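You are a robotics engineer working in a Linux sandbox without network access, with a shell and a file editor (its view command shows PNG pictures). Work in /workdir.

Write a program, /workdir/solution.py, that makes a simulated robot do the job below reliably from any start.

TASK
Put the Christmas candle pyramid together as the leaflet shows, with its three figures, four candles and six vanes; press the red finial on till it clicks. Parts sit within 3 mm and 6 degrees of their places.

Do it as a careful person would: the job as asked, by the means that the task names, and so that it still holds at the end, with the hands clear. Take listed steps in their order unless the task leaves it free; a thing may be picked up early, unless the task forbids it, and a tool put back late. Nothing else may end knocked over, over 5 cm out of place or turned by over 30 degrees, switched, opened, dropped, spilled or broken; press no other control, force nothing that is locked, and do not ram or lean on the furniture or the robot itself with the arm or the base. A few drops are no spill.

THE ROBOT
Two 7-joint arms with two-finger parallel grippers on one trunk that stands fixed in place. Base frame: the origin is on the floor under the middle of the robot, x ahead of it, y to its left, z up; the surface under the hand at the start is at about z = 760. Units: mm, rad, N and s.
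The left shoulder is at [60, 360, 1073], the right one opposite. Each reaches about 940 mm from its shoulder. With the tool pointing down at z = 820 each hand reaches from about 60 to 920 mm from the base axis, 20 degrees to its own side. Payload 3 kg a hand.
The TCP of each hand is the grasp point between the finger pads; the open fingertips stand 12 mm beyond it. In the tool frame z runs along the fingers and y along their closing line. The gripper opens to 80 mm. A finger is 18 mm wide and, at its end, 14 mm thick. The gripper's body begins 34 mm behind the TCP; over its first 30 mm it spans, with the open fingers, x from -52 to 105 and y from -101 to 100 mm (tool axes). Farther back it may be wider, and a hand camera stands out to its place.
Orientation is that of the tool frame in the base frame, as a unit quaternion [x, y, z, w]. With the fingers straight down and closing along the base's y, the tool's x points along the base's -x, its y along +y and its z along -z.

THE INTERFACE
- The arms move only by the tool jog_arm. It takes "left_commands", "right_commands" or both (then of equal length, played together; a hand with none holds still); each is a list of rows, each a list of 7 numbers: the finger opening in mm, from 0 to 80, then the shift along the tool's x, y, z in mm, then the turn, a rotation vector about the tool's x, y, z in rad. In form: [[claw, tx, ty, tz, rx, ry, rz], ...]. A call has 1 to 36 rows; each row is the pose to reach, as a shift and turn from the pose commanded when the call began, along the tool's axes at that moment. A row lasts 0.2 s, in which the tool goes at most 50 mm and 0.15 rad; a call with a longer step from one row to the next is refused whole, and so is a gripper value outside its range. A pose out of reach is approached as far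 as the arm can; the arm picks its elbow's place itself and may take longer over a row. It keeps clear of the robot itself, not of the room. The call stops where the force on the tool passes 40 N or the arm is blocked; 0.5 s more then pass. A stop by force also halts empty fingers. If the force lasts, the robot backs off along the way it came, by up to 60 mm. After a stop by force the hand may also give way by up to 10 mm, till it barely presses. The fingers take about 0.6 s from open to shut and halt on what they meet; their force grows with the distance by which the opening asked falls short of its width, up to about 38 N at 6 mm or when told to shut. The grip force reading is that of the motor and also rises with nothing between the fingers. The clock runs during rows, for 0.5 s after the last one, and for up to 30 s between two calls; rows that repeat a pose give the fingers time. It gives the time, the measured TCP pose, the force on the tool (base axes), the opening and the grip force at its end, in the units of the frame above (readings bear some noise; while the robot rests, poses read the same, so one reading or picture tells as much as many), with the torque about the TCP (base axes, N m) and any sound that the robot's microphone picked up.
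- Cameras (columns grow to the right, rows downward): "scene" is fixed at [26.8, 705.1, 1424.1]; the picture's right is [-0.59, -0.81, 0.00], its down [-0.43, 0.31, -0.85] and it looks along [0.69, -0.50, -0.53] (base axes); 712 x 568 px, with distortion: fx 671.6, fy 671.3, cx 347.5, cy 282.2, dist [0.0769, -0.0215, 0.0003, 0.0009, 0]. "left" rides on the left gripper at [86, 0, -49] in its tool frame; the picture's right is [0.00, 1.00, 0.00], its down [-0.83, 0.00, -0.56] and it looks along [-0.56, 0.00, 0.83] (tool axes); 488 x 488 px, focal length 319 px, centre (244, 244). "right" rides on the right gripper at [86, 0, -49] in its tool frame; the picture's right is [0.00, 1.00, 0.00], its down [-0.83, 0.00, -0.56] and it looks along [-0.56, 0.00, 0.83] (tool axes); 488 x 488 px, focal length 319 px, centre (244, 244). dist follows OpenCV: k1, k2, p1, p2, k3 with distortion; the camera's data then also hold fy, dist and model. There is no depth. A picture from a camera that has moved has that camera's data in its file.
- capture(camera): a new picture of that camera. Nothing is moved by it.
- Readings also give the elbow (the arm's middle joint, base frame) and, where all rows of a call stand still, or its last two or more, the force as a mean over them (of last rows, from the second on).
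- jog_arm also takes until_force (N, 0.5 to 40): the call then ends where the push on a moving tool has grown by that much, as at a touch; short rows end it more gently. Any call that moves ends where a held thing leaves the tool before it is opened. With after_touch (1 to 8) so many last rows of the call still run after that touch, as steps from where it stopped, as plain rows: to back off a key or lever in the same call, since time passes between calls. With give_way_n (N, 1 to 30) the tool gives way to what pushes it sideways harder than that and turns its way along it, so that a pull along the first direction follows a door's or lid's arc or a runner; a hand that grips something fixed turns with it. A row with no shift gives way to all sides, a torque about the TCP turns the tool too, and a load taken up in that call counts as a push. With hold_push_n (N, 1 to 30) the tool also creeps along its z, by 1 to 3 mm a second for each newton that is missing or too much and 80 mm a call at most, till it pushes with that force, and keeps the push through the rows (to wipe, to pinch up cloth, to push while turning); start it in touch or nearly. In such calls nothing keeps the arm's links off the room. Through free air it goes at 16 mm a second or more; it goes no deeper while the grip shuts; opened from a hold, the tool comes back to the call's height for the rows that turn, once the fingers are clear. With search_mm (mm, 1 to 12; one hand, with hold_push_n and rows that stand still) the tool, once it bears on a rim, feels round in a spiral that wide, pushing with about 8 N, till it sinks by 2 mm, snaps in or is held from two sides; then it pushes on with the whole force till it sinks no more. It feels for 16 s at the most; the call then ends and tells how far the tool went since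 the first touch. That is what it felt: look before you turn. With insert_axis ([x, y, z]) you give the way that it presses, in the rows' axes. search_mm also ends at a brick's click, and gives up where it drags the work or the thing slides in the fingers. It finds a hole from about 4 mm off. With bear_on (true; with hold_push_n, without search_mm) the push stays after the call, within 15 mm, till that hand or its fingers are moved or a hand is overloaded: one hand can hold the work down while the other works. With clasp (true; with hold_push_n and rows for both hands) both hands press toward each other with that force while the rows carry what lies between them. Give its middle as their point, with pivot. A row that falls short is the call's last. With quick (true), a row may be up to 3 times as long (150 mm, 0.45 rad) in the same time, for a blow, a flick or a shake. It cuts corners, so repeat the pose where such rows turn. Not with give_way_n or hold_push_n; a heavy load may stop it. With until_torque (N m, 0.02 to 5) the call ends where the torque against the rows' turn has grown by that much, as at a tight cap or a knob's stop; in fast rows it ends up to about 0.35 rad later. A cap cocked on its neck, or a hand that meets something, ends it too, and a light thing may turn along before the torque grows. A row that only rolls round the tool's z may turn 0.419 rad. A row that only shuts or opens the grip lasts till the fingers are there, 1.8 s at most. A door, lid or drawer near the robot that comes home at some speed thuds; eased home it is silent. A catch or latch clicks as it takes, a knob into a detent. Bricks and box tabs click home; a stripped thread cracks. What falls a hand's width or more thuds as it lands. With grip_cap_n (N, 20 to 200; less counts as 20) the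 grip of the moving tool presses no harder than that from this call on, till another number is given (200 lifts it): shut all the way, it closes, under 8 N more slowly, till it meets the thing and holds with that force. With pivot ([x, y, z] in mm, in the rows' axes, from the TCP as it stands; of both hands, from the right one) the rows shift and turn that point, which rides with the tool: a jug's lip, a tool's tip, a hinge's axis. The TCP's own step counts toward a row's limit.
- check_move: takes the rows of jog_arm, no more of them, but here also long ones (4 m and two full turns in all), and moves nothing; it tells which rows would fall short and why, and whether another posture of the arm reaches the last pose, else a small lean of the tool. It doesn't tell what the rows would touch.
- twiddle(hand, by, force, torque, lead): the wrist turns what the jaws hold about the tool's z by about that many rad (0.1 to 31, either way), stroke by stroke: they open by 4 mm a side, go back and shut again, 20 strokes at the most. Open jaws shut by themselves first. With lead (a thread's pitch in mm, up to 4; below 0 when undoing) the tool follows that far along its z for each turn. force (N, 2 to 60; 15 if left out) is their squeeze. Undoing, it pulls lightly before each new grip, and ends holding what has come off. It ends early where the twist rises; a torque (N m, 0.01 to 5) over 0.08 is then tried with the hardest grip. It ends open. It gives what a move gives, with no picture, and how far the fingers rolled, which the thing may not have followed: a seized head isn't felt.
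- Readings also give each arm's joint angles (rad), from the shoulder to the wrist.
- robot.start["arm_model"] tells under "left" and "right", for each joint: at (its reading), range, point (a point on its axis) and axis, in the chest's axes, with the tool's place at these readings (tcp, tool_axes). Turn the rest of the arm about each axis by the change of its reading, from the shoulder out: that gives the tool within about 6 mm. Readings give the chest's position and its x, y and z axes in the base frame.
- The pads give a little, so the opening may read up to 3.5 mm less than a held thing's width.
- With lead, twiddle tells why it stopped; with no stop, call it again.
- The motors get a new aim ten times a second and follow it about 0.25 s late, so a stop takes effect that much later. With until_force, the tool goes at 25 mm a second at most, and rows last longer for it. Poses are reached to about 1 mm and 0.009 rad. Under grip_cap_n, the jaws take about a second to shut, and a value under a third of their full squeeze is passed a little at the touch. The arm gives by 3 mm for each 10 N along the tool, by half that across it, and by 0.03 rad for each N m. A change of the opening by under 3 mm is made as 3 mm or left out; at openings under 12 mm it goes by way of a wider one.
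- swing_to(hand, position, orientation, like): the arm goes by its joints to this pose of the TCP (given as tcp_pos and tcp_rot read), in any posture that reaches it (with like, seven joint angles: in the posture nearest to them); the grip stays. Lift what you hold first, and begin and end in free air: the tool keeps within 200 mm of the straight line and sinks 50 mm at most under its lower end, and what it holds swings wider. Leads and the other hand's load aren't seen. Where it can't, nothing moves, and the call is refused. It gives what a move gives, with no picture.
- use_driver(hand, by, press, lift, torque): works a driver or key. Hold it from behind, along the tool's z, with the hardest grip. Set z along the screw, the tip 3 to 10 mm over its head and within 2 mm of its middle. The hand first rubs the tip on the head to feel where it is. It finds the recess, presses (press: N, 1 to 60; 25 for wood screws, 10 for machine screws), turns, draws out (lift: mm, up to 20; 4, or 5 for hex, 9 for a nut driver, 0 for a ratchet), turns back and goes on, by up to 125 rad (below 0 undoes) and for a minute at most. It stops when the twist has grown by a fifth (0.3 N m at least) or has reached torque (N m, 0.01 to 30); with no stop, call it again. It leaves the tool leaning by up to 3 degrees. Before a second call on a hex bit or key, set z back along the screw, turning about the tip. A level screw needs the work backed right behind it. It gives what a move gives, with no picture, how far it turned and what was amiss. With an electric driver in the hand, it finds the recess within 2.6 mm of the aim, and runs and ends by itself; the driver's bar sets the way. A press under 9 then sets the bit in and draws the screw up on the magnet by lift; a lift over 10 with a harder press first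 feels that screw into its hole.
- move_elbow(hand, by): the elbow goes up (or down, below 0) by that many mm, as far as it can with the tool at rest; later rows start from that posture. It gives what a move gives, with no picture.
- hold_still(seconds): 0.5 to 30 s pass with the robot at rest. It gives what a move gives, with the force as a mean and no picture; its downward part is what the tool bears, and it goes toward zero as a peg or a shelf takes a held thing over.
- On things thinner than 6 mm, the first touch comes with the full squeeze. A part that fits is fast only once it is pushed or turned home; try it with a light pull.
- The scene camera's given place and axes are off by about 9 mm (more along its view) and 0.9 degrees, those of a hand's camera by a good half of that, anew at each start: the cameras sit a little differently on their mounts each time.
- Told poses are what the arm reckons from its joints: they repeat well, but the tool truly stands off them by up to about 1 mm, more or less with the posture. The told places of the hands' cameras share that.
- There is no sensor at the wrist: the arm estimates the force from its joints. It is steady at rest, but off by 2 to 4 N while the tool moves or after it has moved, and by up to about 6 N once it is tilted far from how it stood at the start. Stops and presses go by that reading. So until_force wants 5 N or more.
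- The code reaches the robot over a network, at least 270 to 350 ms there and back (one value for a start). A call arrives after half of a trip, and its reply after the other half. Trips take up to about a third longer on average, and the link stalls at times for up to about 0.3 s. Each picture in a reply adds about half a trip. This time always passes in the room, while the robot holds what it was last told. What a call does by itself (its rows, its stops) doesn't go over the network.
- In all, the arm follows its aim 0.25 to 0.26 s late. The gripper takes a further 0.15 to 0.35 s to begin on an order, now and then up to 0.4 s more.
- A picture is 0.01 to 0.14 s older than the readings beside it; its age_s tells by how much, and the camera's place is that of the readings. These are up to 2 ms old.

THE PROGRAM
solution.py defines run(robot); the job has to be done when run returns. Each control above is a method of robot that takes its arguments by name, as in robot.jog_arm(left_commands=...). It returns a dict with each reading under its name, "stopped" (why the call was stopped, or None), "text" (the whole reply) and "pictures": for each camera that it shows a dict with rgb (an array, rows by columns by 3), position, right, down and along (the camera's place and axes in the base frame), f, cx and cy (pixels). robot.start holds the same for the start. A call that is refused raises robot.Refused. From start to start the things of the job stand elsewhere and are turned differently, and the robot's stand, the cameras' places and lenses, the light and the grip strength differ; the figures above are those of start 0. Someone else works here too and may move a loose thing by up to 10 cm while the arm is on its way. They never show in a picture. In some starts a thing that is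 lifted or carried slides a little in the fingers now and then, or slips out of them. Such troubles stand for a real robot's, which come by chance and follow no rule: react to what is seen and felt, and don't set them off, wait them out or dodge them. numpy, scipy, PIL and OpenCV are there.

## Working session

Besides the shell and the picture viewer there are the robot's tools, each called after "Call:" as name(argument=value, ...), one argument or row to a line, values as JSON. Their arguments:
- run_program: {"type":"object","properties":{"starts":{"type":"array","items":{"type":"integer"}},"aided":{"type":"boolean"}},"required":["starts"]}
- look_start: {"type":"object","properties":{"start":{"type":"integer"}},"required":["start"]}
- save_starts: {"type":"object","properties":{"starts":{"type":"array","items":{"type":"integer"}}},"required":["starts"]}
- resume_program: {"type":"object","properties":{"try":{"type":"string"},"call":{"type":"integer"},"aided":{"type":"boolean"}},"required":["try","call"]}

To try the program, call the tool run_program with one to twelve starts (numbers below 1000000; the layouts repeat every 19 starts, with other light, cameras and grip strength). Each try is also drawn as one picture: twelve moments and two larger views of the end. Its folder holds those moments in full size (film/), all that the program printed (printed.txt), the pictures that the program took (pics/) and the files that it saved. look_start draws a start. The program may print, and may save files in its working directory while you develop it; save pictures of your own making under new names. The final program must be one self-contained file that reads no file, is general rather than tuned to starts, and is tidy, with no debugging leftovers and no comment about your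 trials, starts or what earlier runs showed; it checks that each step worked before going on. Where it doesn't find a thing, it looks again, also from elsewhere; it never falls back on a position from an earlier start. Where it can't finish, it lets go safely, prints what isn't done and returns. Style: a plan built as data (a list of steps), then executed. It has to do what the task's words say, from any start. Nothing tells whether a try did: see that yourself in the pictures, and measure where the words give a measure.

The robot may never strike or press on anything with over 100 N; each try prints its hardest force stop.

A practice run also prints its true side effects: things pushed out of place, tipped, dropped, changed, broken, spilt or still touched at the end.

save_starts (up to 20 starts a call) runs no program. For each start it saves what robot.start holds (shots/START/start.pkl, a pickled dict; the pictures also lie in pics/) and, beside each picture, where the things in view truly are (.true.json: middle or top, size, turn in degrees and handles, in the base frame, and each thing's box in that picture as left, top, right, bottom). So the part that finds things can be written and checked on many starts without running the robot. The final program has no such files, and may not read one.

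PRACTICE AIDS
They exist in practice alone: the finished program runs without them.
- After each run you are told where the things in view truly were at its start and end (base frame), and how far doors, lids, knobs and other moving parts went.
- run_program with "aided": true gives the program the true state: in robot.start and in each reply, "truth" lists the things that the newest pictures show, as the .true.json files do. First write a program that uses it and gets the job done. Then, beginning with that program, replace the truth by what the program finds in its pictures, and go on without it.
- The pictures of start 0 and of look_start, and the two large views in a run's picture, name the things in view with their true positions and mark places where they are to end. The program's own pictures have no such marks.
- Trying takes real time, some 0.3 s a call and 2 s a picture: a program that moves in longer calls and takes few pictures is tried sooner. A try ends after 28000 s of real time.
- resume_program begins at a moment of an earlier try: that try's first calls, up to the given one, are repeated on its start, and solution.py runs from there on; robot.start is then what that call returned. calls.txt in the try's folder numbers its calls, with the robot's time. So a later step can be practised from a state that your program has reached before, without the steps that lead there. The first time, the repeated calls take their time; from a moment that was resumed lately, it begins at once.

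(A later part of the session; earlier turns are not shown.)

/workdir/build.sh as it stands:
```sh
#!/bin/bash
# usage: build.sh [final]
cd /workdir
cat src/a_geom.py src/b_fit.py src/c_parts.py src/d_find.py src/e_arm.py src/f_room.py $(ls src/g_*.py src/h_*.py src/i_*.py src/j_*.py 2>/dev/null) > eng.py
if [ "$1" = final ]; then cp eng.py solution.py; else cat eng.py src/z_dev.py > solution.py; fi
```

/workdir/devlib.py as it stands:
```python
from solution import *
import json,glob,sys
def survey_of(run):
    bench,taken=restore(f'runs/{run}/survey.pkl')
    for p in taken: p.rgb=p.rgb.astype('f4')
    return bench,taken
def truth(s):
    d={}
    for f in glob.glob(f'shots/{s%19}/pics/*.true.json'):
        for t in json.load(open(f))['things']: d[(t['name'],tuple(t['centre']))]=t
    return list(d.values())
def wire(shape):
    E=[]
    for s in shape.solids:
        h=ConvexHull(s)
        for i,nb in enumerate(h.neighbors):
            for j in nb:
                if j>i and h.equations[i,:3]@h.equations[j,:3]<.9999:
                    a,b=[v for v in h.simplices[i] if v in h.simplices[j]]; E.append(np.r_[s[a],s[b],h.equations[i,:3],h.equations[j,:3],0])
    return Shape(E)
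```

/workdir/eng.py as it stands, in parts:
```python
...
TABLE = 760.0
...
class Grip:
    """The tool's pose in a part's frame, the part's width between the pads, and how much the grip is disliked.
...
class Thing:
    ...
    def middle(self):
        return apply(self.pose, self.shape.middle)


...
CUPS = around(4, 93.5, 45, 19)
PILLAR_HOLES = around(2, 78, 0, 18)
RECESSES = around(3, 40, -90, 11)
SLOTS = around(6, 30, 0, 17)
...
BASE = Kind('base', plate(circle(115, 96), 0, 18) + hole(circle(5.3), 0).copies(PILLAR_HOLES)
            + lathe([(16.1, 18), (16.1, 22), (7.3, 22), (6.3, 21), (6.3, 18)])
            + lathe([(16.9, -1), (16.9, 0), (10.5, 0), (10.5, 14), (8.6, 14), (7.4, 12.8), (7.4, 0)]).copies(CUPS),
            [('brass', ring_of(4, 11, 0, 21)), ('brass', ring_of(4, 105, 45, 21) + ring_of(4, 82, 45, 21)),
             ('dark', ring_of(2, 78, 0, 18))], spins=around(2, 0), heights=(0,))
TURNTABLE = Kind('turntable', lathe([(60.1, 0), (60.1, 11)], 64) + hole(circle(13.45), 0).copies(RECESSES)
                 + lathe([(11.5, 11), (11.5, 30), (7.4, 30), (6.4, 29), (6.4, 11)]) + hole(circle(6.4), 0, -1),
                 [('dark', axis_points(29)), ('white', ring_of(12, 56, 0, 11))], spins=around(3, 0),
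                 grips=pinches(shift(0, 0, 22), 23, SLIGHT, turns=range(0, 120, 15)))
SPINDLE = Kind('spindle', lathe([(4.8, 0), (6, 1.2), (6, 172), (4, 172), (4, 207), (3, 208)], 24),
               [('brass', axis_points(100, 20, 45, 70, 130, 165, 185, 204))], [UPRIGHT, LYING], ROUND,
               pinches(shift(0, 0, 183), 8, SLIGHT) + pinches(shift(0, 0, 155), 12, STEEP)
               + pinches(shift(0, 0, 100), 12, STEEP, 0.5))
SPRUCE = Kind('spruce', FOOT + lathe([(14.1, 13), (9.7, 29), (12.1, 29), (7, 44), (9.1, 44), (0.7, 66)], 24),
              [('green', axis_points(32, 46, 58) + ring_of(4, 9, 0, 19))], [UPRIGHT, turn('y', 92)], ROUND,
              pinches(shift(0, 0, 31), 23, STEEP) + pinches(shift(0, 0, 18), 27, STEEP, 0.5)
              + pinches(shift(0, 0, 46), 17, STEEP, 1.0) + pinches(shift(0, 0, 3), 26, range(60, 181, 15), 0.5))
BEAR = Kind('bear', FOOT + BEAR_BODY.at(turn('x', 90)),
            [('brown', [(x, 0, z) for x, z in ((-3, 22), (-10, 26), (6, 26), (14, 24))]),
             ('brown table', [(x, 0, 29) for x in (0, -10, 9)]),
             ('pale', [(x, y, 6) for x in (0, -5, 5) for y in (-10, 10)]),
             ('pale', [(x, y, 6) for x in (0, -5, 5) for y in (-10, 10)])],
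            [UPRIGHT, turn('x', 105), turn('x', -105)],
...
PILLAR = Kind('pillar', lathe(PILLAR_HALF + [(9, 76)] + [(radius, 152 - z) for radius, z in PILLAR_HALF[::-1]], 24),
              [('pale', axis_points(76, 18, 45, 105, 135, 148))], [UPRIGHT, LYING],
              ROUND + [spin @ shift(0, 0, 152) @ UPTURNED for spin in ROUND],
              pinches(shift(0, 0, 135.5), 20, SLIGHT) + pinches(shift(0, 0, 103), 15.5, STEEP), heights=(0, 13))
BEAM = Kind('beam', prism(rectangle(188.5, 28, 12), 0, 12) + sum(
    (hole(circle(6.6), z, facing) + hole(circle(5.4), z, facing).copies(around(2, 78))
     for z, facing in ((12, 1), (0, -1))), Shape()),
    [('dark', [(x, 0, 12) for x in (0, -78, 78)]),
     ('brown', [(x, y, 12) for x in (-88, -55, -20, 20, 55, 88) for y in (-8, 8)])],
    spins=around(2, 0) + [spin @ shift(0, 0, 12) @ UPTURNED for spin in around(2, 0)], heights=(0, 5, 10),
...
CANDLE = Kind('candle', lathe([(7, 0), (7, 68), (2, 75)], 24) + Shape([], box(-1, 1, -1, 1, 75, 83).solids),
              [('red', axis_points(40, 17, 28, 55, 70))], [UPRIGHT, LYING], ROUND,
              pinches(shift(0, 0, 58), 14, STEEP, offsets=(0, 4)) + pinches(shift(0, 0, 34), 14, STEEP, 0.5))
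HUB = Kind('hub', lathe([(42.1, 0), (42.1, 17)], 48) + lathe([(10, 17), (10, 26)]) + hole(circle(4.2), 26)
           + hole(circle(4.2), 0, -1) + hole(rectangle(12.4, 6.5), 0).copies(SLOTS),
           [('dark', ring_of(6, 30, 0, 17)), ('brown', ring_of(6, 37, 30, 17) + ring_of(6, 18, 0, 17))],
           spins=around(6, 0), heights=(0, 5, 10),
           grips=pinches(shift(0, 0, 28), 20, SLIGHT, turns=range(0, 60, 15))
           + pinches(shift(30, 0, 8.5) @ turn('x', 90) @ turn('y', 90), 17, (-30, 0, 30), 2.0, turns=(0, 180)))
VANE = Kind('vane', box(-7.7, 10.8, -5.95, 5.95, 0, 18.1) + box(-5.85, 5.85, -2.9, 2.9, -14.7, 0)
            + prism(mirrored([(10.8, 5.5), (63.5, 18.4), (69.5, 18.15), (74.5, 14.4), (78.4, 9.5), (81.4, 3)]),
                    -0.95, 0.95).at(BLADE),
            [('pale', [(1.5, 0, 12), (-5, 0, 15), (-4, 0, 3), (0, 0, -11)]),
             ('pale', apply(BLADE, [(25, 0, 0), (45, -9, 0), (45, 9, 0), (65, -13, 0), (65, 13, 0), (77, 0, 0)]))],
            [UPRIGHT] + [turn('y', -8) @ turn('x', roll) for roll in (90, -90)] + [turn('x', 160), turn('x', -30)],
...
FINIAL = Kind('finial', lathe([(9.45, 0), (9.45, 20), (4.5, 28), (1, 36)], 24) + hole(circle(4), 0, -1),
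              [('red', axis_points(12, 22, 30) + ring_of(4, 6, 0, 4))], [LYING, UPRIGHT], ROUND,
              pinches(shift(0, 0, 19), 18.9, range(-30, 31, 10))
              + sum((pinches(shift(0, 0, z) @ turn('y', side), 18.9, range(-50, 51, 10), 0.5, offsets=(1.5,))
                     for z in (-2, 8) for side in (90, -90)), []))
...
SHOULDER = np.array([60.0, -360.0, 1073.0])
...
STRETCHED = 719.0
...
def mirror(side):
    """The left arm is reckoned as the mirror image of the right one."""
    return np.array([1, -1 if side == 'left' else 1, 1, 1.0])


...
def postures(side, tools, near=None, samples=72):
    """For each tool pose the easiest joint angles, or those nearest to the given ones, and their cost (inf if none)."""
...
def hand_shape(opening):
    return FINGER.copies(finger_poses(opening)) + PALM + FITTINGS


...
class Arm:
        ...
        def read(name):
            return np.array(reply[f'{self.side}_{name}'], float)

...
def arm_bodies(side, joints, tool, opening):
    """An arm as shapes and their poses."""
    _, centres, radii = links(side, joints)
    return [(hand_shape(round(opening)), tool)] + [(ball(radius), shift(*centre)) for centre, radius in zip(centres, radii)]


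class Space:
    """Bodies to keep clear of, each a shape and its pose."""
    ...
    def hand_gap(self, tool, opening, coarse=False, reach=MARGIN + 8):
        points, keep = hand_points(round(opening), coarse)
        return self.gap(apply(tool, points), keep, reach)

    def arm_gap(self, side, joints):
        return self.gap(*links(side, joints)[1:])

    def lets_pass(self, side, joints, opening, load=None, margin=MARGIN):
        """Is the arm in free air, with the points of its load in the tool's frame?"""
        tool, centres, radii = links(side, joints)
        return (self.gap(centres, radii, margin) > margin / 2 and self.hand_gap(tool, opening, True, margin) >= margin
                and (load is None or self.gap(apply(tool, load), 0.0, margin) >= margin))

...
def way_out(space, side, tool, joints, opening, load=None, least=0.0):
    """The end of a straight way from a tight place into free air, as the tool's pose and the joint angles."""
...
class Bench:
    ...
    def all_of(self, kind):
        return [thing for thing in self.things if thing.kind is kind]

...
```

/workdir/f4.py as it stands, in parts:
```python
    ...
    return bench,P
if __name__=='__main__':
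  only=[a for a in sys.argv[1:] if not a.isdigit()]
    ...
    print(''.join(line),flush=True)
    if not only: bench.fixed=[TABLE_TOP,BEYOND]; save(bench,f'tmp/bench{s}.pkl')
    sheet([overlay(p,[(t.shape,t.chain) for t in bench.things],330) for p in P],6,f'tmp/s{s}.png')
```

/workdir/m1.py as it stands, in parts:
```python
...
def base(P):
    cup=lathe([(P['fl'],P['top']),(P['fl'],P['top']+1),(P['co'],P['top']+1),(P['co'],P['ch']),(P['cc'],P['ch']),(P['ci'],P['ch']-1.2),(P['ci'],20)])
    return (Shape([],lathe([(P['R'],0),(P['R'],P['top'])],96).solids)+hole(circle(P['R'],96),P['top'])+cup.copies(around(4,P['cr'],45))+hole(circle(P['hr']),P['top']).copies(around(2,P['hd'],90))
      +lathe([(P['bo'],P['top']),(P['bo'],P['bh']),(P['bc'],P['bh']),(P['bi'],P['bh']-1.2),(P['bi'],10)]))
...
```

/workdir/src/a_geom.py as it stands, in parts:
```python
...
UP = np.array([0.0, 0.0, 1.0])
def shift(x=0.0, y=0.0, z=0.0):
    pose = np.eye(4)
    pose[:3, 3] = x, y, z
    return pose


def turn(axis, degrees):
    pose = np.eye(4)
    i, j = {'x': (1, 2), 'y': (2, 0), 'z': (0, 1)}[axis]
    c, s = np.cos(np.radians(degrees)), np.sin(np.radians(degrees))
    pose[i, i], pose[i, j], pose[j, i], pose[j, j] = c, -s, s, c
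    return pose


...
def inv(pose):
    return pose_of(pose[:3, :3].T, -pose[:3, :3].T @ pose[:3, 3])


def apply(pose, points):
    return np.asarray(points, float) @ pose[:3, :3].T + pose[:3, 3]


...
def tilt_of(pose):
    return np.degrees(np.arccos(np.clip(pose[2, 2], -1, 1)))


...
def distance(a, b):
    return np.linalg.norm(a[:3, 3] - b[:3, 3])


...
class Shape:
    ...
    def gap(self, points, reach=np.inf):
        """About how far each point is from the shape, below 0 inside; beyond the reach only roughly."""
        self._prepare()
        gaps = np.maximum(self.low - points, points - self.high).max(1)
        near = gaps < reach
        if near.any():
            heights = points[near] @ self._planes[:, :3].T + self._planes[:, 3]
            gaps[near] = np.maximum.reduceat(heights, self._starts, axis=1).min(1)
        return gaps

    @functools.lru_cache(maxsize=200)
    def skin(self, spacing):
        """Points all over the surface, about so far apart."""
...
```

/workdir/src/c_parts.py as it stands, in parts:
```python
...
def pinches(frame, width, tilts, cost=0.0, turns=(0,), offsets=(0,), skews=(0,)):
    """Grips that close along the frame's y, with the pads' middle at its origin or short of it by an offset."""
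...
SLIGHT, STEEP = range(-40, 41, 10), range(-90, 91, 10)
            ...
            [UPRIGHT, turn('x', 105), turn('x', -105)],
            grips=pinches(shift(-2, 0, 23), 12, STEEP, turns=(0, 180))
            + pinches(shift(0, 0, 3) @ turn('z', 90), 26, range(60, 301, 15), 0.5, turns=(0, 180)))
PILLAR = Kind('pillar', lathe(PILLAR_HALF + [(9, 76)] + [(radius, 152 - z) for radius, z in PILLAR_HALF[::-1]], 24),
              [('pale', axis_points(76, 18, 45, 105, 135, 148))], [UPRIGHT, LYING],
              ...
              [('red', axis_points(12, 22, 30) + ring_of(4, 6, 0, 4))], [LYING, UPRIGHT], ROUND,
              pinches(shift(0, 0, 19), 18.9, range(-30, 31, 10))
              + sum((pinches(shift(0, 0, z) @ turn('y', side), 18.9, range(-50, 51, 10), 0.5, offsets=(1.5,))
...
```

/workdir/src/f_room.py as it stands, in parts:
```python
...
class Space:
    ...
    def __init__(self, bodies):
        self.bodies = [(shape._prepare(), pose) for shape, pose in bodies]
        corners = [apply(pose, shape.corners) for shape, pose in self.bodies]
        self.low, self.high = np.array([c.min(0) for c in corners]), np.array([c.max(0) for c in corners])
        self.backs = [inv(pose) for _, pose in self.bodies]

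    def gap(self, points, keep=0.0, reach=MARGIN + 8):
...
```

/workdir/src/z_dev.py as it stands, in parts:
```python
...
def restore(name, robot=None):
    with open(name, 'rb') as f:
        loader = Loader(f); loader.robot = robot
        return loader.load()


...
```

```bash
cd /workdir && cat > src/h_plan.py <<'E'


# ---------------------------------------------------------------- choosing arms and grips

HAND_OVER = 4.0
KNUCKLES = np.array([(x, y, z) for x, z in ((-20, -34), (20, -34), (-31, -100), (31, -100)) for y in (-100, -35, 35, 100)]
                    + [(-52, 0, -43), (-52, 0, -82), (109, 0, -68), (95, 0, -47), (-45, 0, -170), (45, 0, -170)], float)
MEETING_SPOTS = list(itertools.product((590, 640), (-180, -60, 60, 180, 300), (880, 990)))


def openings(grip):
    return [min(80.0, max(13.0, grip.width + spare)) for spare in (16, 10, 6)]


def crowding(gap):
    return 2.5 / (gap + 0.8)


class Hold:
    """An arm's grip on a thing at some pose, and how the hand gets there and away.

    The open hand passes the gate. With the thing it passes the pose straight above, and the outlet."""

    def __init__(self, arm, thing, grip, pose, tool, joints):
        self.arm, self.thing, self.grip, self.pose, self.tool, self.joints = arm, thing, grip, pose, tool, joints
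        self.opening = self.gate = self.above = self.outlet = None

    def find_gate(self, bodies):
        """Finds the opening and the way for the open hand; gives the cost."""
        others, everything = Space(bodies), Space(bodies + [(self.thing.shape, self.pose)])
        if others.arm_gap(self.arm.side, self.joints) < 3:
            return np.inf
        costs = [(crowding(gap) + 0.35 * k, opening) for k, opening in enumerate(openings(self.grip))
                 for gap in [others.hand_gap(self.tool, opening, reach=10)] if gap > 0]
        for cost, self.opening in sorted(costs):
            self.gate = everything.hand_gap(self.tool, self.opening, reach=3) > 0 and way_out(
                everything, self.arm.side, self.tool, self.joints, self.opening, least=40)
            if self.gate:
                return cost
        return np.inf

    def find_outlet(self, bodies, rise=None):
        """Finds the way for the hand with the thing in it, which first rises so far or till it is free; gives the cost."""
        space, load = Space(bodies), apply(inv(self.tool) @ self.pose, self.thing.shape.skin(4))
        for height in np.arange(3, 60, 3) if rise is None else np.linspace(0, rise, 6)[1:]:
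            self.above = shift(0, 0, height) @ self.tool
            if space.hand_gap(self.above, self.grip.width, reach=3) < 0:
                return np.inf
            if rise is None and space.gap(apply(self.above, load), reach=5) > 2:
                break
        self.outlet = way_out(space, self.arm.side, self.above, self.joints, self.grip.width, load)
        return 0.0 if self.outlet else np.inf

    def bodies(self):
        """The room that the arm needs for all this."""
        stations = [(self.tool, self.joints), self.gate] + [self.outlet] * bool(self.outlet)
        return [body for tool, joints in stations for body in arm_bodies(self.arm.side, joints, tool, self.opening)]


class Holds:
    """An arm's grips on a thing at any of some poses. A cost is only a lower bound until that hold is checked."""

    def __init__(self, bodies, arm, thing, poses, grips, rise=None, penalty=0.0):
        self.bodies, self.arm, self.thing, self.grips, self.rise, self.checked = bodies, arm, thing, grips, rise, {}
        self.poses = np.array([pose @ spin for pose in poses for spin in thing.kind.spins])
        self.tools = self.poses @ np.array([grip.pose if rise is None else grip.settled for grip in grips])[:, None]
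        likely = ((self.tools[..., 2, :3] @ KNUCKLES.T).min(-1) + self.tools[..., 2, 3] > TABLE + 3) & (
            np.linalg.norm(self.tools[..., :3, 3] - 207 * self.tools[..., :3, 2] - SHOULDER * mirror(arm.side)[:3],
                           axis=-1) < STRETCHED + 88)
        self.joints, self.costs = np.zeros((*likely.shape, 7)), np.full(likely.shape, np.inf)
        self.joints[likely], self.costs[likely] = postures(arm.side, self.tools[likely], samples=48)
        self.costs = 0.5 * self.costs + np.array([[grip.cost / 2 + penalty] for grip in grips])

    def best(self, g):
        """The best hold with a grip, or None if checking has changed the costs."""
        k = self.costs[g].argmin()
        if (g, k) in self.checked:
            return self.checked[g, k]
        hold = self.checked[g, k] = Hold(self.arm, self.thing, self.grips[g], self.poses[k], self.tools[g, k],
                                         self.joints[g, k])
        self.costs[g, k] += hold.find_gate(self.bodies)
        if self.costs[g, k] < np.inf:
            self.costs[g, k] += hold.find_outlet(self.bodies, self.rise)
        return None


class InHand:
    """The hold that an arm already has."""

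    def __init__(self, arm):
        self.arm, self.thing, self.costs = arm, arm.held, np.zeros((1, 1))
        self.grips = [Grip(inv(arm.held.pose) @ arm.pose, arm.width + 1)]

    def best(self, _):
        return self


@functools.lru_cache(maxsize=None)
def offerings(side):
    """Tool poses over the table at which an arm can easily offer a thing, with their joint angles and costs."""
    tools = np.array([shift(*spot) @ turn('z', azimuth) @ turn('y', slope) @ turn('z', roll) for spot in MEETING_SPOTS
                      for azimuth in range(0, 360, 20) for slope in range(70, 171, 20) for roll in range(0, 360, 30)])
    tools = tools[(tools[:, 2, :3] @ KNUCKLES.T).min(1) + tools[:, 2, 3] > TABLE + 70]
    joints, costs = postures(side, tools, samples=24)
    costs = 0.5 * costs + (tools[:, 2, 3] - 880) / 300 + (640 - tools[:, 0, 3]) / 200
    best = np.argsort(costs)[:6000:3]
    return tools[best], joints[best], costs[best]


class Meetings:
    """The ways to pass a thing from one of some grips to any grip of the other hand; costs are as with Holds."""

    def __init__(self, bodies, source, taker):
        self.bodies, self.source, self.taker, self.thing = bodies, source, taker, source.thing
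        self.costs = np.full((len(source.grips), len(self.thing.kind.grips)), HAND_OVER)
        self.screened, self.checked = {}, {}

    def best(self, a, b):
        """The giver's hold and the taker's, or None if checking has changed the costs."""
        if (a, b) in self.checked:
            return self.checked[a, b]
        kind, given = self.thing.kind, self.source.grips[a]
        spins = np.array(kind.spins[::3 if len(kind.spins) > 30 else 1])
        if a not in self.screened:
            tools = inv(given.settled) @ spins @ np.array([grip.pose for grip in kind.grips])[:, None]
            probes = np.array([np.vstack([KNUCKLES] + [(x, y, z) for x in (-8, 8) for z in (10, -5, -25) for y in
                                                       np.multiply((-1, 1), grip.width / 2 + 8)]) for grip in kind.grips])
            points = np.einsum('gsij,gpj->gspi', tools[..., :3, :3], probes) + tools[..., None, :3, 3]
            gaps = hand_shape(round(given.width + 4)).gap(points.reshape(-1, 3), 12).reshape(points.shape[:3]).min(2)
            self.screened[a] = np.where(gaps > 2, np.minimum(gaps, 12) - tools[..., 2, 2], -np.inf)
            self.costs[a, gaps.max(1) <= 2] = np.inf
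            return None
        cost, self.checked[a, b] = min(
            (self.meet(given, kind.grips[b], spins[k]) for k in np.argsort(-self.screened[a][b])[:2]
             if self.screened[a][b, k] > 0), key=lambda found: found[0])
        self.costs[a, b] += cost
        return None

    def meet(self, given, taken, spin):
        """The cost of passing between two grips, and the two holds."""
        giver, relative = self.source.arm, inv(given.settled) @ spin @ taken.pose
        if Space([(hand_shape(round(given.width)), np.eye(4))]).hand_gap(relative, openings(taken)[-1], reach=5) < 0.5:
            return np.inf, None
        tools, joints, costs = offerings(giver.side)
        others, efforts = postures(self.taker.side, tools @ relative, samples=24)
        space, load, tries = Space(self.bodies), apply(inv(given.settled), self.thing.shape.skin(6)), 0
        for k in np.argsort(costs + 0.5 * efforts)[:150]:
            if efforts[k] == np.inf or tries == 3:
                break
            if (space.lets_pass(giver.side, joints[k], given.width, load)
                    and space.lets_pass(self.taker.side, others[k], taken.width)):
                pose, tries = tools[k] @ inv(given.settled), tries + 1
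                give = Hold(giver, self.thing, given, pose, tools[k], joints[k])
                take = Hold(self.taker, self.thing, taken, pose @ spin, tools[k] @ relative, others[k])
                cost = sum(hold.find_gate(self.bodies + arm_bodies(other.arm.side, other.joints, other.tool, other.grip.width))
                           for hold, other in ((give, take), (take, give)))
                if cost < np.inf:
                    return cost / 2 + max(0.0, costs[k] + 0.5 * efforts[k] - 2) / 2, (give, take)
        return np.inf, None


def buried(bench, thing):
    """Does another loose part lie over the thing?"""
    others = [(other.shape, other.pose) for other in bench.things if other is not thing and other.kind.grips]
    points = apply(thing.pose, thing.shape.skin(4))
    gaps = [Space(others).gap(points + height * UP, reach=3) for height in (0, 4, 8, 14, 22, 32)]
    return min(gaps) < min(gaps[0], 0) - 0.5


def choose(bench, things, seats, rise, limit=40.0):
    """The best way to bring one of the things to one of the seats, straight down from so high.

    Gives the holds for picking it up, for handing it over (None if that isn't needed) and for putting it in."""
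    bodies = bench.bodies(things if len(things) == 1 else ())
    places = {arm: Holds(bodies, arm, things[0], seats, things[0].kind.grips, rise) for arm in bench.arms}
    if things[0].parent in bench.arms:
        sources = [InHand(things[0].parent)]
        places[sources[0].arm] = Holds(bodies, sources[0].arm, things[0], seats, sources[0].grips, rise)
    else:
        sources = [Holds(bench.bodies([thing]), arm, thing, [thing.pose], thing.kind.grips, None, 6 * buried(bench, thing))
                   for thing in things for arm in bench.arms]
    ways = [(source, None, places[source.arm]) for source in sources]
    ways += [(source, Meetings(bodies, source, bench.other(source.arm)), places[bench.other(source.arm)]) for source in sources]

    def cheapest(source, meetings, target):
        first, last = source.costs.min(1), target.costs.min(1)
        if meetings is None:
            return (first + last).min(), (first + last).argmin(), (first + last).argmin()
        totals = first[:, None] + meetings.costs + last
        return totals.min(), *np.unravel_index(totals.argmin(), totals.shape)

    queue = [(0.0, k) for k in range(len(ways))]
    while queue[0][0] < limit:
        k = heapq.heappop(queue)[1]
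        (source, meetings, target), (cost, a, b) = ways[k], cheapest(*ways[k])
        if cost <= min(queue[0][0], limit):
            pick = source.best(a)
            put = pick and target.best(b)
            passing = put and meetings and meetings.best(a, b)
            if put and (passing or not meetings):
                return cost, pick, passing, put
        heapq.heappush(queue, (cost, k))
    return None
E
cat > p1.py <<'E'
from devlib import *
def desc(h):
    if isinstance(h,InHand): return 'inhand'
    z=h.tool[:3,2]; g=inv(h.pose)@h.tool
    return '%s[w%.0f o%.0f at %s lean %.0f az %.0f g%d]'%(h.arm.side[0],h.grip.width,h.opening,np.round(g[:3,3]).astype(int),np.degrees(np.arccos(-z[2])),np.degrees(np.arctan2(-z[1],-z[0]))%360,h.thing.kind.grips.index(h.grip) if h.grip in h.thing.kind.grips else -1)
Z0=6
STEPS=[(TURNTABLE,BASE,[shift(0,0,22)],4),(SPINDLE,BASE,[shift(0,0,Z0)],52-Z0+4)]
STEPS+=[(SPRUCE,BASE,[shift(0,0,17)@RECESSES[k]],9) for k in (1,2)]+[(BEAR,BASE,[shift(0,0,17)@RECESSES[0]@turn('z',90)],9)]
STEPS+=[(PILLAR,BASE,[h@shift(0,0,-11)],15) for h in PILLAR_HOLES]+[(BEAM,BASE,[shift(0,0,148)],Z0+208-148+4)]
STEPS+=[(CANDLE,BASE,[c],18) for c in (CUPS[0],CUPS[1],CUPS[3],CUPS[2])]+[(HUB,BASE,[shift(0,0,Z0+172)],40)]
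SL=[shift(0,0,Z0+172)@s for s in SLOTS]
STEPS+=[(VANE,BASE,SL,19)]*6+[(FINIAL,BASE,[shift(0,0,Z0+198)],14)]
if __name__=='__main__':
  only=[a for a in sys.argv[1:] if not a.isdigit()]
  for s in [int(a) for a in sys.argv[1:] if a.isdigit()]:
    bench=restore(f'tmp/bench{s}.pkl'); base=bench.all_of(BASE)[0]; print('start',s,'by',round(base.middle[1])); used=[]
    for kind,host,seats,rise in STEPS:
        things=[t for t in bench.all_of(kind) if t.parent is None]; seats=[base.pose@x for x in seats]
        seats=[x for x in seats if kind is not VANE or all(distance(x,u)>3 for u in used)]
        t=time.time(); r=None if only and kind.name not in only else choose(bench,things,seats,rise)
        if r:
            cost,pick,passing,put=r; th=pick.thing; d=put.pose[:3,3]-base.middle
            print('%-9s %.1fs cost %.1f tilt %3.0f from %s to az %3.0f: %s %s-> %s'%(kind.name,time.time()-t,cost,tilt_of(th.pose),np.round(th.middle[:2]).astype(int),np.degrees(np.arctan2(d[1],d[0]))%360,desc(pick),'=> '+desc(passing[1])+' ' if passing else '',desc(put)),flush=True)
            th.put(base,put.pose); used.append(put.pose)
        else:
            if not only or kind.name in only: print(kind.name,'NONE %.1fs'%(time.time()-t),[(np.round(t.middle),round(tilt_of(t.pose))) for t in things],flush=True)
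            things[0].put(base,seats[0]); used.append(seats[0])
E
./build.sh; export OMP_NUM_THREADS=1; timeout 500 python p1.py 23
```

```text
start 23 by 19
turntable 4.7s cost 1.3 tilt   0 from [707 241] to az 136: l[w23 o39 at [ 0  0 25] lean 10 az 133 g30] -> l[w23 o39 at [ 0  0 25] lean 10 az 135 g30]
spindle   5.3s cost 1.4 tilt   0 from [855 405] to az 316: l[w8 o24 at [ -1   0 186] lean 10 az 182 g3] -> l[w8 o24 at [ -1   0 186] lean 10 az 150 g3]
spruce    22.6s cost 4.3 tilt   1 from [667 432] to az 300: l[w17 o33 at [ 2  0 49] lean 40 az 286 g51] -> l[w17 o33 at [ 2  0 49] lean 40 az 220 g51]
spruce    5.8s cost 1.8 tilt   1 from [792 399] to az  60: l[w23 o39 at [-1  0 34] lean 20 az 160 g7] -> l[w23 o39 at [-1  0 34] lean 20 az 110 g7]
bear NONE 0.8s [(array([587., 154., 777.]), 2)]
pillar    9.1s cost 1.8 tilt   0 from [855 362] to az 270: l[w20 o36 at [ -1   0 139] lean 20 az 180 g2] -> l[w20 o36 at [ -1   0 139] lean 20 az 110 g2]
pillar    3.2s cost 1.3 tilt   0 from [855 449] to az  90: l[w20 o36 at [ -1   0 139] lean 10 az 174 g3] -> l[w20 o36 at [ -1   0 139] lean 10 az 130 g3]
beam      3.3s cost 3.6 tilt   0 from [ 638 -334] to az 136: r[w28 o44 at [-61   0  14] lean 10 az 270 g3] -> r[w28 o44 at [-61   0  14] lean 10 az 270 g3]
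candle    47.0s cost 9.0 tilt   2 from [855 318] to az 315: l[w14 o30 at [ 3  0 36] lean 60 az 146 g53] => r[w14 o30 at [ 7  0 61] lean 85 az 257 g33] -> r[w14 o30 at [ 7  0 61] lean 70 az 265 g33]
candle NONE 24.5s [(array([855., 184., 811.]), 1), (array([854., 273., 812.]), 0), (array([855., 230., 811.]), 0)]
candle    6.5s cost 1.6 tilt   0 from [854 273] to az 225: l[w14 o30 at [-1  0 61] lean 20 az 123 g14] -> l[w14 o30 at [-1  0 61] lean 20 az 165 g14]
candle    3.4s cost 1.4 tilt   0 from [855 230] to az 135: l[w14 o30 at [-1  0 61] lean 10 az 168 g16] -> l[w14 o30 at [-1  0 61] lean 10 az 145 g16]
hub       7.1s cost 1.6 tilt   0 from [ 673 -170] to az 136: r[w20 o36 at [-1  0 31] lean 10 az 268 g3] -> r[w20 o36 at [-1  0 31] lean 10 az 210 g3]
vane      2.7s cost 2.6 tilt   2 from [ 805 -259] to az 210: r[w12 o28 at [ 0  0 15] lean 2 az 3 g28] -> r[w12 o28 at [ 1  0 15] lean 0 az 136 g28]
vane      3.4s cost 3.9 tilt   2 from [ 806 -208] to az  30: r[w12 o28 at [-1  0 15] lean 18 az 178 g7] -> r[w12 o28 at [-1  0 15] lean 20 az 210 g7]
vane      4.3s cost 5.9 tilt   3 from [ 803 -310] to az 270: r[w12 o28 at [ 1  0 15] lean 13 az 356 g27] -> r[w12 o18 at [ 1  0 15] lean 10 az 270 g27]
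vane      5.8s cost 7.1 tilt  90 from [599  -7] to az  90: r[w33 o49 at [ 3 -8  2] lean 11 az 111 g84] => l[w2 o18 at [52  0 12] lean 33 az 101 g303] -> l[w2 o18 at [52  0 12] lean 90 az 90 g303]
vane      4.9s cost 7.6 tilt  77 from [ 704 -478] to az 150: r[w33 o49 at [ 0 -9  4] lean 4 az 270 g137] => l[w2 o18 at [61  2 12] lean 67 az 56 g327] -> l[w2 o18 at [61  2 12] lean 76 az 176 g327]
vane NONE 1.2s [(array([ 703., -270.,  779.]), 71)]
finial NONE 0.1s [(array([ 889., -178.,  777.]), 65)]
```

```bash
cd /workdir && export OMP_NUM_THREADS=1; timeout 500 python -m cProfile -s cumtime p1.py 23 turntable spruce beam 2>&1 | head -45
```

```text
start 23 by 19
turntable 5.0s cost 1.3 tilt   0 from [707 241] to az 136: l[w23 o39 at [ 0  0 25] lean 10 az 133 g30] -> l[w23 o39 at [ 0  0 25] lean 10 az 135 g30]
spruce    24.0s cost 4.3 tilt   1 from [667 432] to az 300: l[w17 o33 at [ 2  0 49] lean 40 az 286 g51] -> l[w17 o33 at [ 2  0 49] lean 40 az 220 g51]
spruce    6.2s cost 1.8 tilt   1 from [792 399] to az  60: l[w23 o39 at [-1  0 34] lean 20 az 160 g7] -> l[w23 o39 at [-1  0 34] lean 20 az 110 g7]
beam      3.4s cost 3.6 tilt   0 from [ 638 -334] to az 136: r[w28 o44 at [-61   0  14] lean 10 az 270 g3] -> r[w28 o44 at [-61   0  14] lean 10 az 270 g3]
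         8585965 function calls (8571240 primitive calls) in 39.477 seconds

   Ordered by: cumulative time

   ncalls  tottime  percall  cumtime  percall filename:lineno(function)
    379/1    0.004    0.000   39.477   39.477 {built-in method builtins.exec}
        1    0.005    0.005   39.477   39.477 p1.py:1(<module>)
        4    0.021    0.005   38.740    9.685 solution.py:1470(choose)
     3533    0.093    0.000   37.940    0.011 solution.py:1374(best)
    47978    0.823    0.000   28.643    0.001 solution.py:962(gap)
    31937    0.058    0.000   27.108    0.001 solution.py:969(hand_gap)
     2981    0.053    0.000   25.503    0.009 solution.py:1328(find_gate)
     2329    0.225    0.000   24.035    0.010 solution.py:989(way_out)
  1051650   19.975    0.000   19.975    0.000 {method 'reduce' of 'numpy.ufunc' objects}
   115052    5.738    0.000   18.819    0.000 solution.py:122(gap)
   364327    0.136    0.000   14.960    0.000 {method 'max' of 'numpy.ndarray' objects}
   364420    0.080    0.000   14.824    0.000 _methods.py:41(_amax)
     1164    0.026    0.000   12.339    0.011 solution.py:1342(find_outlet)
     7186    0.291    0.000    5.059    0.001 solution.py:956(__init__)
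   446471    0.170    0.000    4.982    0.000 {method 'min' of 'numpy.ndarray' objects}
   446564    0.100    0.000    4.812    0.000 _methods.py:45(_amin)
   419947    4.427    0.000    4.529    0.000 solution.py:49(apply)
     2366    0.744    0.000    1.878    0.001 solution.py:763(postures)
    74003    1.393    0.000    1.393    0.000 {method 'reduceat' of 'numpy.ufunc' objects}
   198514    0.629    0.000    1.243    0.000 solution.py:45(inv)
       56    0.003    0.000    1.176    0.021 __init__.py:1(<module>)
     2323    0.011    0.000    0.951    0.000 solution.py:976(lets_pass)
     5304    0.200    0.000    0.797    0.000 solution.py:750(links)
    471/1    0.003    0.000    0.725    0.725 <frozen importlib._bootstrap>:1349(_find_and_load)
    470/1    0.002    0.000    0.725    0.725 <frozen importlib._bootstrap>:1304(_find_and_load_unlocked)
    450/1    0.001    0.000    0.725    0.725 <frozen importlib._bootstrap>:911(_load_unlocked)
    365/1    0.001    0.000    0.725    0.725 <frozen importlib._bootstrap_external>:1017(exec_module)
   1108/3    0.002    0.000    0.725    0.242 <frozen importlib._bootstrap>:480(_call_with_frames_removed)
        1    0.000    0.000    0.724    0.724 devlib.py:1(<module>)
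        1    0.046    0.046    0.696    0.696 solution.py:1(<module>)
     2981    0.011    0.000    0.686    0.000 solution.py:973(arm_gap)
   321943    0.467    0.000    0.657    0.000 _twodim_base_impl.py:176(eye)
   198514    0.226    0.000    0.614    0.000 solution.py:30(pose_of)
    67542    0.291    0.000    0.413    0.000 solution.py:22(turn)
       18    0.014    0.001    0.392    0.022 solution.py:1363(__init__)
```

```bash
cd /workdir && python - <<'E'
p='src/a_geom.py'; s=open(p).read()
s=s.replace('''        gaps = np.maximum(self.low - points, points - self.high).max(1)
        near = gaps < reach
        if near.any():
            heights = points[near] @ self._planes[:, :3].T + self._planes[:, 3]
            gaps[near] = np.maximum.reduceat(heights, self._starts, axis=1).min(1)
        return gaps
''','''        x, y, z = (np.abs(points[:, k] - self.middle[k]) - (self.high[k] - self.middle[k]) for k in range(3))
        gaps = np.maximum(np.maximum(x, y), z)
        near = gaps < reach
        if near.any():
            heights = self._planes[:, :3] @ points[near].T + self._planes[:, 3:]
            gaps[near] = np.min([group.max(0) for group in np.split(heights, self._starts[1:])], axis=0)
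        return gaps
''')
s=s.replace('''    return np.asarray(points, float) @ pose[:3, :3].T + pose[:3, 3]
''','''    points = np.asarray(points, float)
    return (pose[:3, :3] @ points.reshape(-1, 3).T + pose[:3, 3:]).T.reshape(points.shape)
''')
open(p,'w').write(s)
p='src/f_room.py'; s=open(p).read()
s=s.replace('''        corners = [apply(pose, shape.corners) for shape, pose in self.bodies]
        self.low, self.high = np.array([c.min(0) for c in corners]), np.array([c.max(0) for c in corners])
        self.backs = [inv(pose) for _, pose in self.bodies]
''','''        poses = np.array([pose for _, pose in self.bodies])
        middles = np.einsum('bij,bj->bi', poses[:, :3], [np.r_[shape.middle, 1] for shape, _ in self.bodies])
        halves = np.einsum('bij,bj->bi', np.abs(poses[:, :3, :3]), [shape.high - shape.middle for shape, _ in self.bodies])
        self.low, self.high, self.backs = middles - halves, middles + halves, np.linalg.inv(poses)
''')
open(p,'w').write(s)
p='src/h_plan.py'; s=open(p).read()
old=s[s.index("    def find_gate"):s.index("    def find_outlet")]
new='''    def find_opening(self, space):
        """Finds how wide the fingers may open here; gives the cost."""
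        if space.hand_gap(self.tool, openings(self.grip)[-1], True, 1) < 0 or space.arm_gap(self.arm.side, self.joints) < 3:
            return np.inf
        cost, self.opening = min((crowding(space.hand_gap(self.tool, opening, reach=10)) + 0.35 * k, opening)
                                 for k, opening in enumerate(openings(self.grip)))
        return cost

    def find_gate(self, space):
        """Finds the way for the open hand; gives the cost."""
        space = Space(space.bodies + [(self.thing.shape, self.pose)])
        self.gate = space.hand_gap(self.tool, self.opening, reach=3) > 0 and way_out(
            space, self.arm.side, self.tool, self.joints, self.opening, least=40)
        return 0.0 if self.gate else np.inf

'''
s=s.replace(old,new)
s=s.replace("    return 2.5 / (gap + 0.8)\n","    return 2.5 / (gap + 0.8) if gap > 0 else np.inf\n")
s=s.replace("def find_outlet(self, bodies, rise=None):","def find_outlet(self, space, rise=None):")
s=s.replace("space, load = Space(bodies), apply(inv(self.tool) @ self.pose, self.thing.shape.skin(4))","load = apply(inv(self.tool) @ self.pose, self.thing.shape.skin(4))")
s=s.replace("self.bodies, self.arm, self.thing, self.grips, self.rise, self.checked = bodies, arm, thing, grips, rise, {}","self.space, self.arm, self.thing, self.grips, self.rise, self.checked = Space(bodies), arm, thing, grips, rise, {}")
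old=s[s.index("        k = self.costs[g].argmin()"):s.index("class InHand")]
new='''        k = self.costs[g].argmin()
        hold = self.checked.get((g, k))
        if hold is None:
            hold = self.checked[g, k] = Hold(self.arm, self.thing, self.grips[g], self.poses[k], self.tools[g, k],
                                             self.joints[g, k])
            self.costs[g, k] += hold.find_opening(self.space)
            return None
        if not hold.outlet and (hold.find_gate(self.space) or hold.find_outlet(self.space, self.rise)):
            self.costs[g, k] = np.inf
            return None
        return hold


'''
s=s.replace(old,new)
s=s.replace('''        """Finds the way for the open hand; gives the cost."""''','''        """Finds the way for the open hand, if there is one."""''')
s=s.replace("        return 0.0 if self.gate else np.inf\n","        return self.gate\n")
s=s.replace("        return 0.0 if self.outlet else np.inf\n","        return self.outlet\n")
s=s.replace("reach=3) < 0:\n                return np.inf\n","reach=3) < 0:\n                return None\n")
s=s.replace("which first rises so far or till it is free; gives the cost.","which first rises so far or else till it is free.")
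s=s.replace("(hold.find_gate(self.space) or hold.find_outlet(self.space, self.rise)):","not (hold.find_gate(self.space) and hold.find_outlet(self.space, self.rise)):")
old=s[s.index("                cost = sum(hold.find_gate"):s.index("                    return cost / 2 + max")]
new='''                spaces = [Space(self.bodies + arm_bodies(hold.arm.side, hold.joints, hold.tool, hold.grip.width))
                          for hold in (take, give)]
                cost = give.find_opening(spaces[0]) + take.find_opening(spaces[1])
                if cost < np.inf and give.find_gate(spaces[0]) and take.find_gate(spaces[1]):
'''
s=s.replace(old,new)
open(p,'w').write(s)
p='src/c_parts.py'; s=open(p).read()
s=s.replace("""            grips=pinches(shift(-2, 0, 23), 12, STEEP, turns=(0, 180))
""","""            grips=pinches(shift(-2, 0, 23), 12, STEEP, turns=(0, 180))
            + pinches(shift(0.9, 0, 24), 33.2, range(-60, 61, 10), 1.0, turns=(90, 270))
""")
s=s.replace("pinches(shift(0, 0, 19), 18.9, range(-30, 31, 10))","pinches(shift(0, 0, 15), 18.9, range(-60, 61, 10))")
open(p,'w').write(s)
E
./build.sh; export OMP_NUM_THREADS=1; timeout 500 python -m cProfile -s cumtime p1.py 23 2>&1 | head -55
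```

```text
start 23 by 19
turntable 0.7s cost 1.3 tilt   0 from [707 241] to az 136: l[w23 o39 at [ 0  0 25] lean 10 az 133 g30] -> l[w23 o39 at [ 0  0 25] lean 10 az 135 g30]
spindle   0.7s cost 1.4 tilt   0 from [855 405] to az 316: l[w8 o24 at [ -1   0 186] lean 10 az 182 g3] -> l[w8 o24 at [ -1   0 186] lean 10 az 150 g3]
spruce    1.8s cost 4.3 tilt   1 from [667 432] to az 300: l[w17 o33 at [ 2  0 49] lean 40 az 286 g51] -> l[w17 o33 at [ 2  0 49] lean 40 az 220 g51]
spruce    0.6s cost 1.8 tilt   1 from [792 399] to az  60: l[w23 o39 at [-1  0 34] lean 20 az 160 g7] -> l[w23 o39 at [-1  0 34] lean 20 az 110 g7]
bear      0.4s cost 2.9 tilt   2 from [587 154] to az 180: l[w33 o49 at [ 1 -2 27] lean 31 az 18 g41] -> l[w33 o49 at [ 1 -2 27] lean 30 az 180 g41]
pillar    0.9s cost 1.8 tilt   0 from [855 362] to az 270: l[w20 o36 at [ -1   0 139] lean 20 az 180 g2] -> l[w20 o36 at [ -1   0 139] lean 20 az 110 g2]
pillar    0.3s cost 1.3 tilt   0 from [855 449] to az  90: l[w20 o36 at [ -1   0 139] lean 10 az 174 g3] -> l[w20 o36 at [ -1   0 139] lean 10 az 130 g3]
beam      0.6s cost 3.6 tilt   0 from [ 638 -334] to az 136: r[w28 o44 at [-61   0  14] lean 10 az 270 g3] -> r[w28 o44 at [-61   0  14] lean 10 az 270 g3]
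candle    7.3s cost 9.0 tilt   2 from [855 318] to az 315: l[w14 o30 at [ 3  0 36] lean 60 az 146 g53] => r[w14 o30 at [ 7  0 61] lean 85 az 257 g33] -> r[w14 o30 at [ 7  0 61] lean 70 az 265 g33]
candle NONE 1.9s [(array([855., 184., 811.]), 1), (array([854., 273., 812.]), 0), (array([855., 230., 811.]), 0)]
candle    0.5s cost 1.6 tilt   0 from [854 273] to az 225: l[w14 o30 at [-1  0 61] lean 20 az 123 g14] -> l[w14 o30 at [-1  0 61] lean 20 az 165 g14]
candle    0.3s cost 1.4 tilt   0 from [855 230] to az 135: l[w14 o30 at [-1  0 61] lean 10 az 168 g16] -> l[w14 o30 at [-1  0 61] lean 10 az 145 g16]
hub       0.6s cost 1.6 tilt   0 from [ 673 -170] to az 136: r[w20 o36 at [-1  0 31] lean 10 az 268 g3] -> r[w20 o36 at [-1  0 31] lean 10 az 210 g3]
vane      0.3s cost 2.6 tilt   2 from [ 805 -259] to az 210: r[w12 o28 at [ 0  0 15] lean 2 az 3 g28] -> r[w12 o28 at [ 1  0 15] lean 0 az 136 g28]
vane      0.6s cost 3.9 tilt   2 from [ 806 -208] to az  30: r[w12 o28 at [-1  0 15] lean 18 az 178 g7] -> r[w12 o28 at [-1  0 15] lean 20 az 210 g7]
vane      1.0s cost 5.9 tilt   3 from [ 803 -310] to az 270: r[w12 o28 at [ 1  0 15] lean 13 az 356 g27] -> r[w12 o18 at [ 1  0 15] lean 10 az 270 g27]
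vane      3.1s cost 7.1 tilt  90 from [599  -7] to az  90: r[w33 o49 at [ 3 -8  2] lean 11 az 111 g84] => l[w2 o18 at [52  0 12] lean 33 az 101 g303] -> l[w2 o18 at [52  0 12] lean 90 az 90 g303]
vane      3.0s cost 7.6 tilt  77 from [ 704 -478] to az 150: r[w33 o49 at [ 0 -9  4] lean 4 az 270 g137] => l[w2 o18 at [61  2 12] lean 67 az 56 g327] -> l[w2 o18 at [61  2 12] lean 76 az 176 g327]
vane NONE 0.2s [(array([ 703., -270.,  779.]), 71)]
finial NONE 0.1s [(array([ 889., -178.,  777.]), 65)]
         15019280 function calls (14981341 primitive calls) in 25.679 seconds

   Ordered by: cumulative time

   ncalls  tottime  percall  cumtime  percall filename:lineno(function)
    379/1    0.003    0.000   25.680   25.680 {built-in method builtins.exec}
        1    0.014    0.014   25.680   25.680 p1.py:1(<module>)
       20    0.054    0.003   24.935    1.247 solution.py:1478(choose)
    15558    0.065    0.000   13.867    0.001 solution.py:1379(best)
    56241    1.016    0.000   11.559    0.000 solution.py:966(gap)
    42121    0.066    0.000   10.871    0.000 solution.py:973(hand_gap)
152681/131578    0.047    0.000    9.514    0.000 {built-in method builtins.min}
   163640    3.085    0.000    8.488    0.000 solution.py:123(gap)
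      162    0.189    0.001    7.564    0.047 solution.py:1425(best)
    12074    0.028    0.000    7.472    0.001 solution.py:1332(find_opening)
      102    0.001    0.000    6.210    0.061 solution.py:1441(<genexpr>)
       52    0.055    0.001    6.209    0.119 solution.py:1446(meet)
     1190    2.268    0.002    5.841    0.005 solution.py:766(postures)
      983    0.100    0.000    5.707    0.006 solution.py:993(way_out)
     1060    0.009    0.000    4.209    0.004 solution.py:1340(find_gate)
  1113750    3.520    0.000    3.520    0.000 {method 'reduce' of 'numpy.ufunc' objects}
    20676    0.021    0.000    3.330    0.000 solution.py:1336(<genexpr>)
        2    0.224    0.112    2.752    1.376 solution.py:1405(offerings)
      446    0.011    0.000    2.656    0.006 solution.py:1347(find_outlet)
   307929    2.165    0.000    2.477    0.000 solution.py:49(apply)
      126    0.072    0.001    2.063    0.016 solution.py:1368(__init__)
   654560    1.833    0.000    1.833    0.000 solution.py:126(<genexpr>)
     5950    1.524    0.000    1.524    0.000 solution.py:772(mix)
   241943    1.013    0.000    1.438    0.000 solution.py:22(turn)
   438787    0.164    0.000    1.393    0.000 {method 'max' of 'numpy.ndarray' objects}
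    93725    0.087    0.000    1.366    0.000 _shape_base_impl.py:810(split)
     5337    0.014    0.000    1.347    0.000 solution.py:977(arm_gap)
     7977    0.257    0.000    1.274    0.000 solution.py:753(links)
    93725    0.593    0.000    1.255    0.000 _shape_base_impl.py:749(array_split)
```

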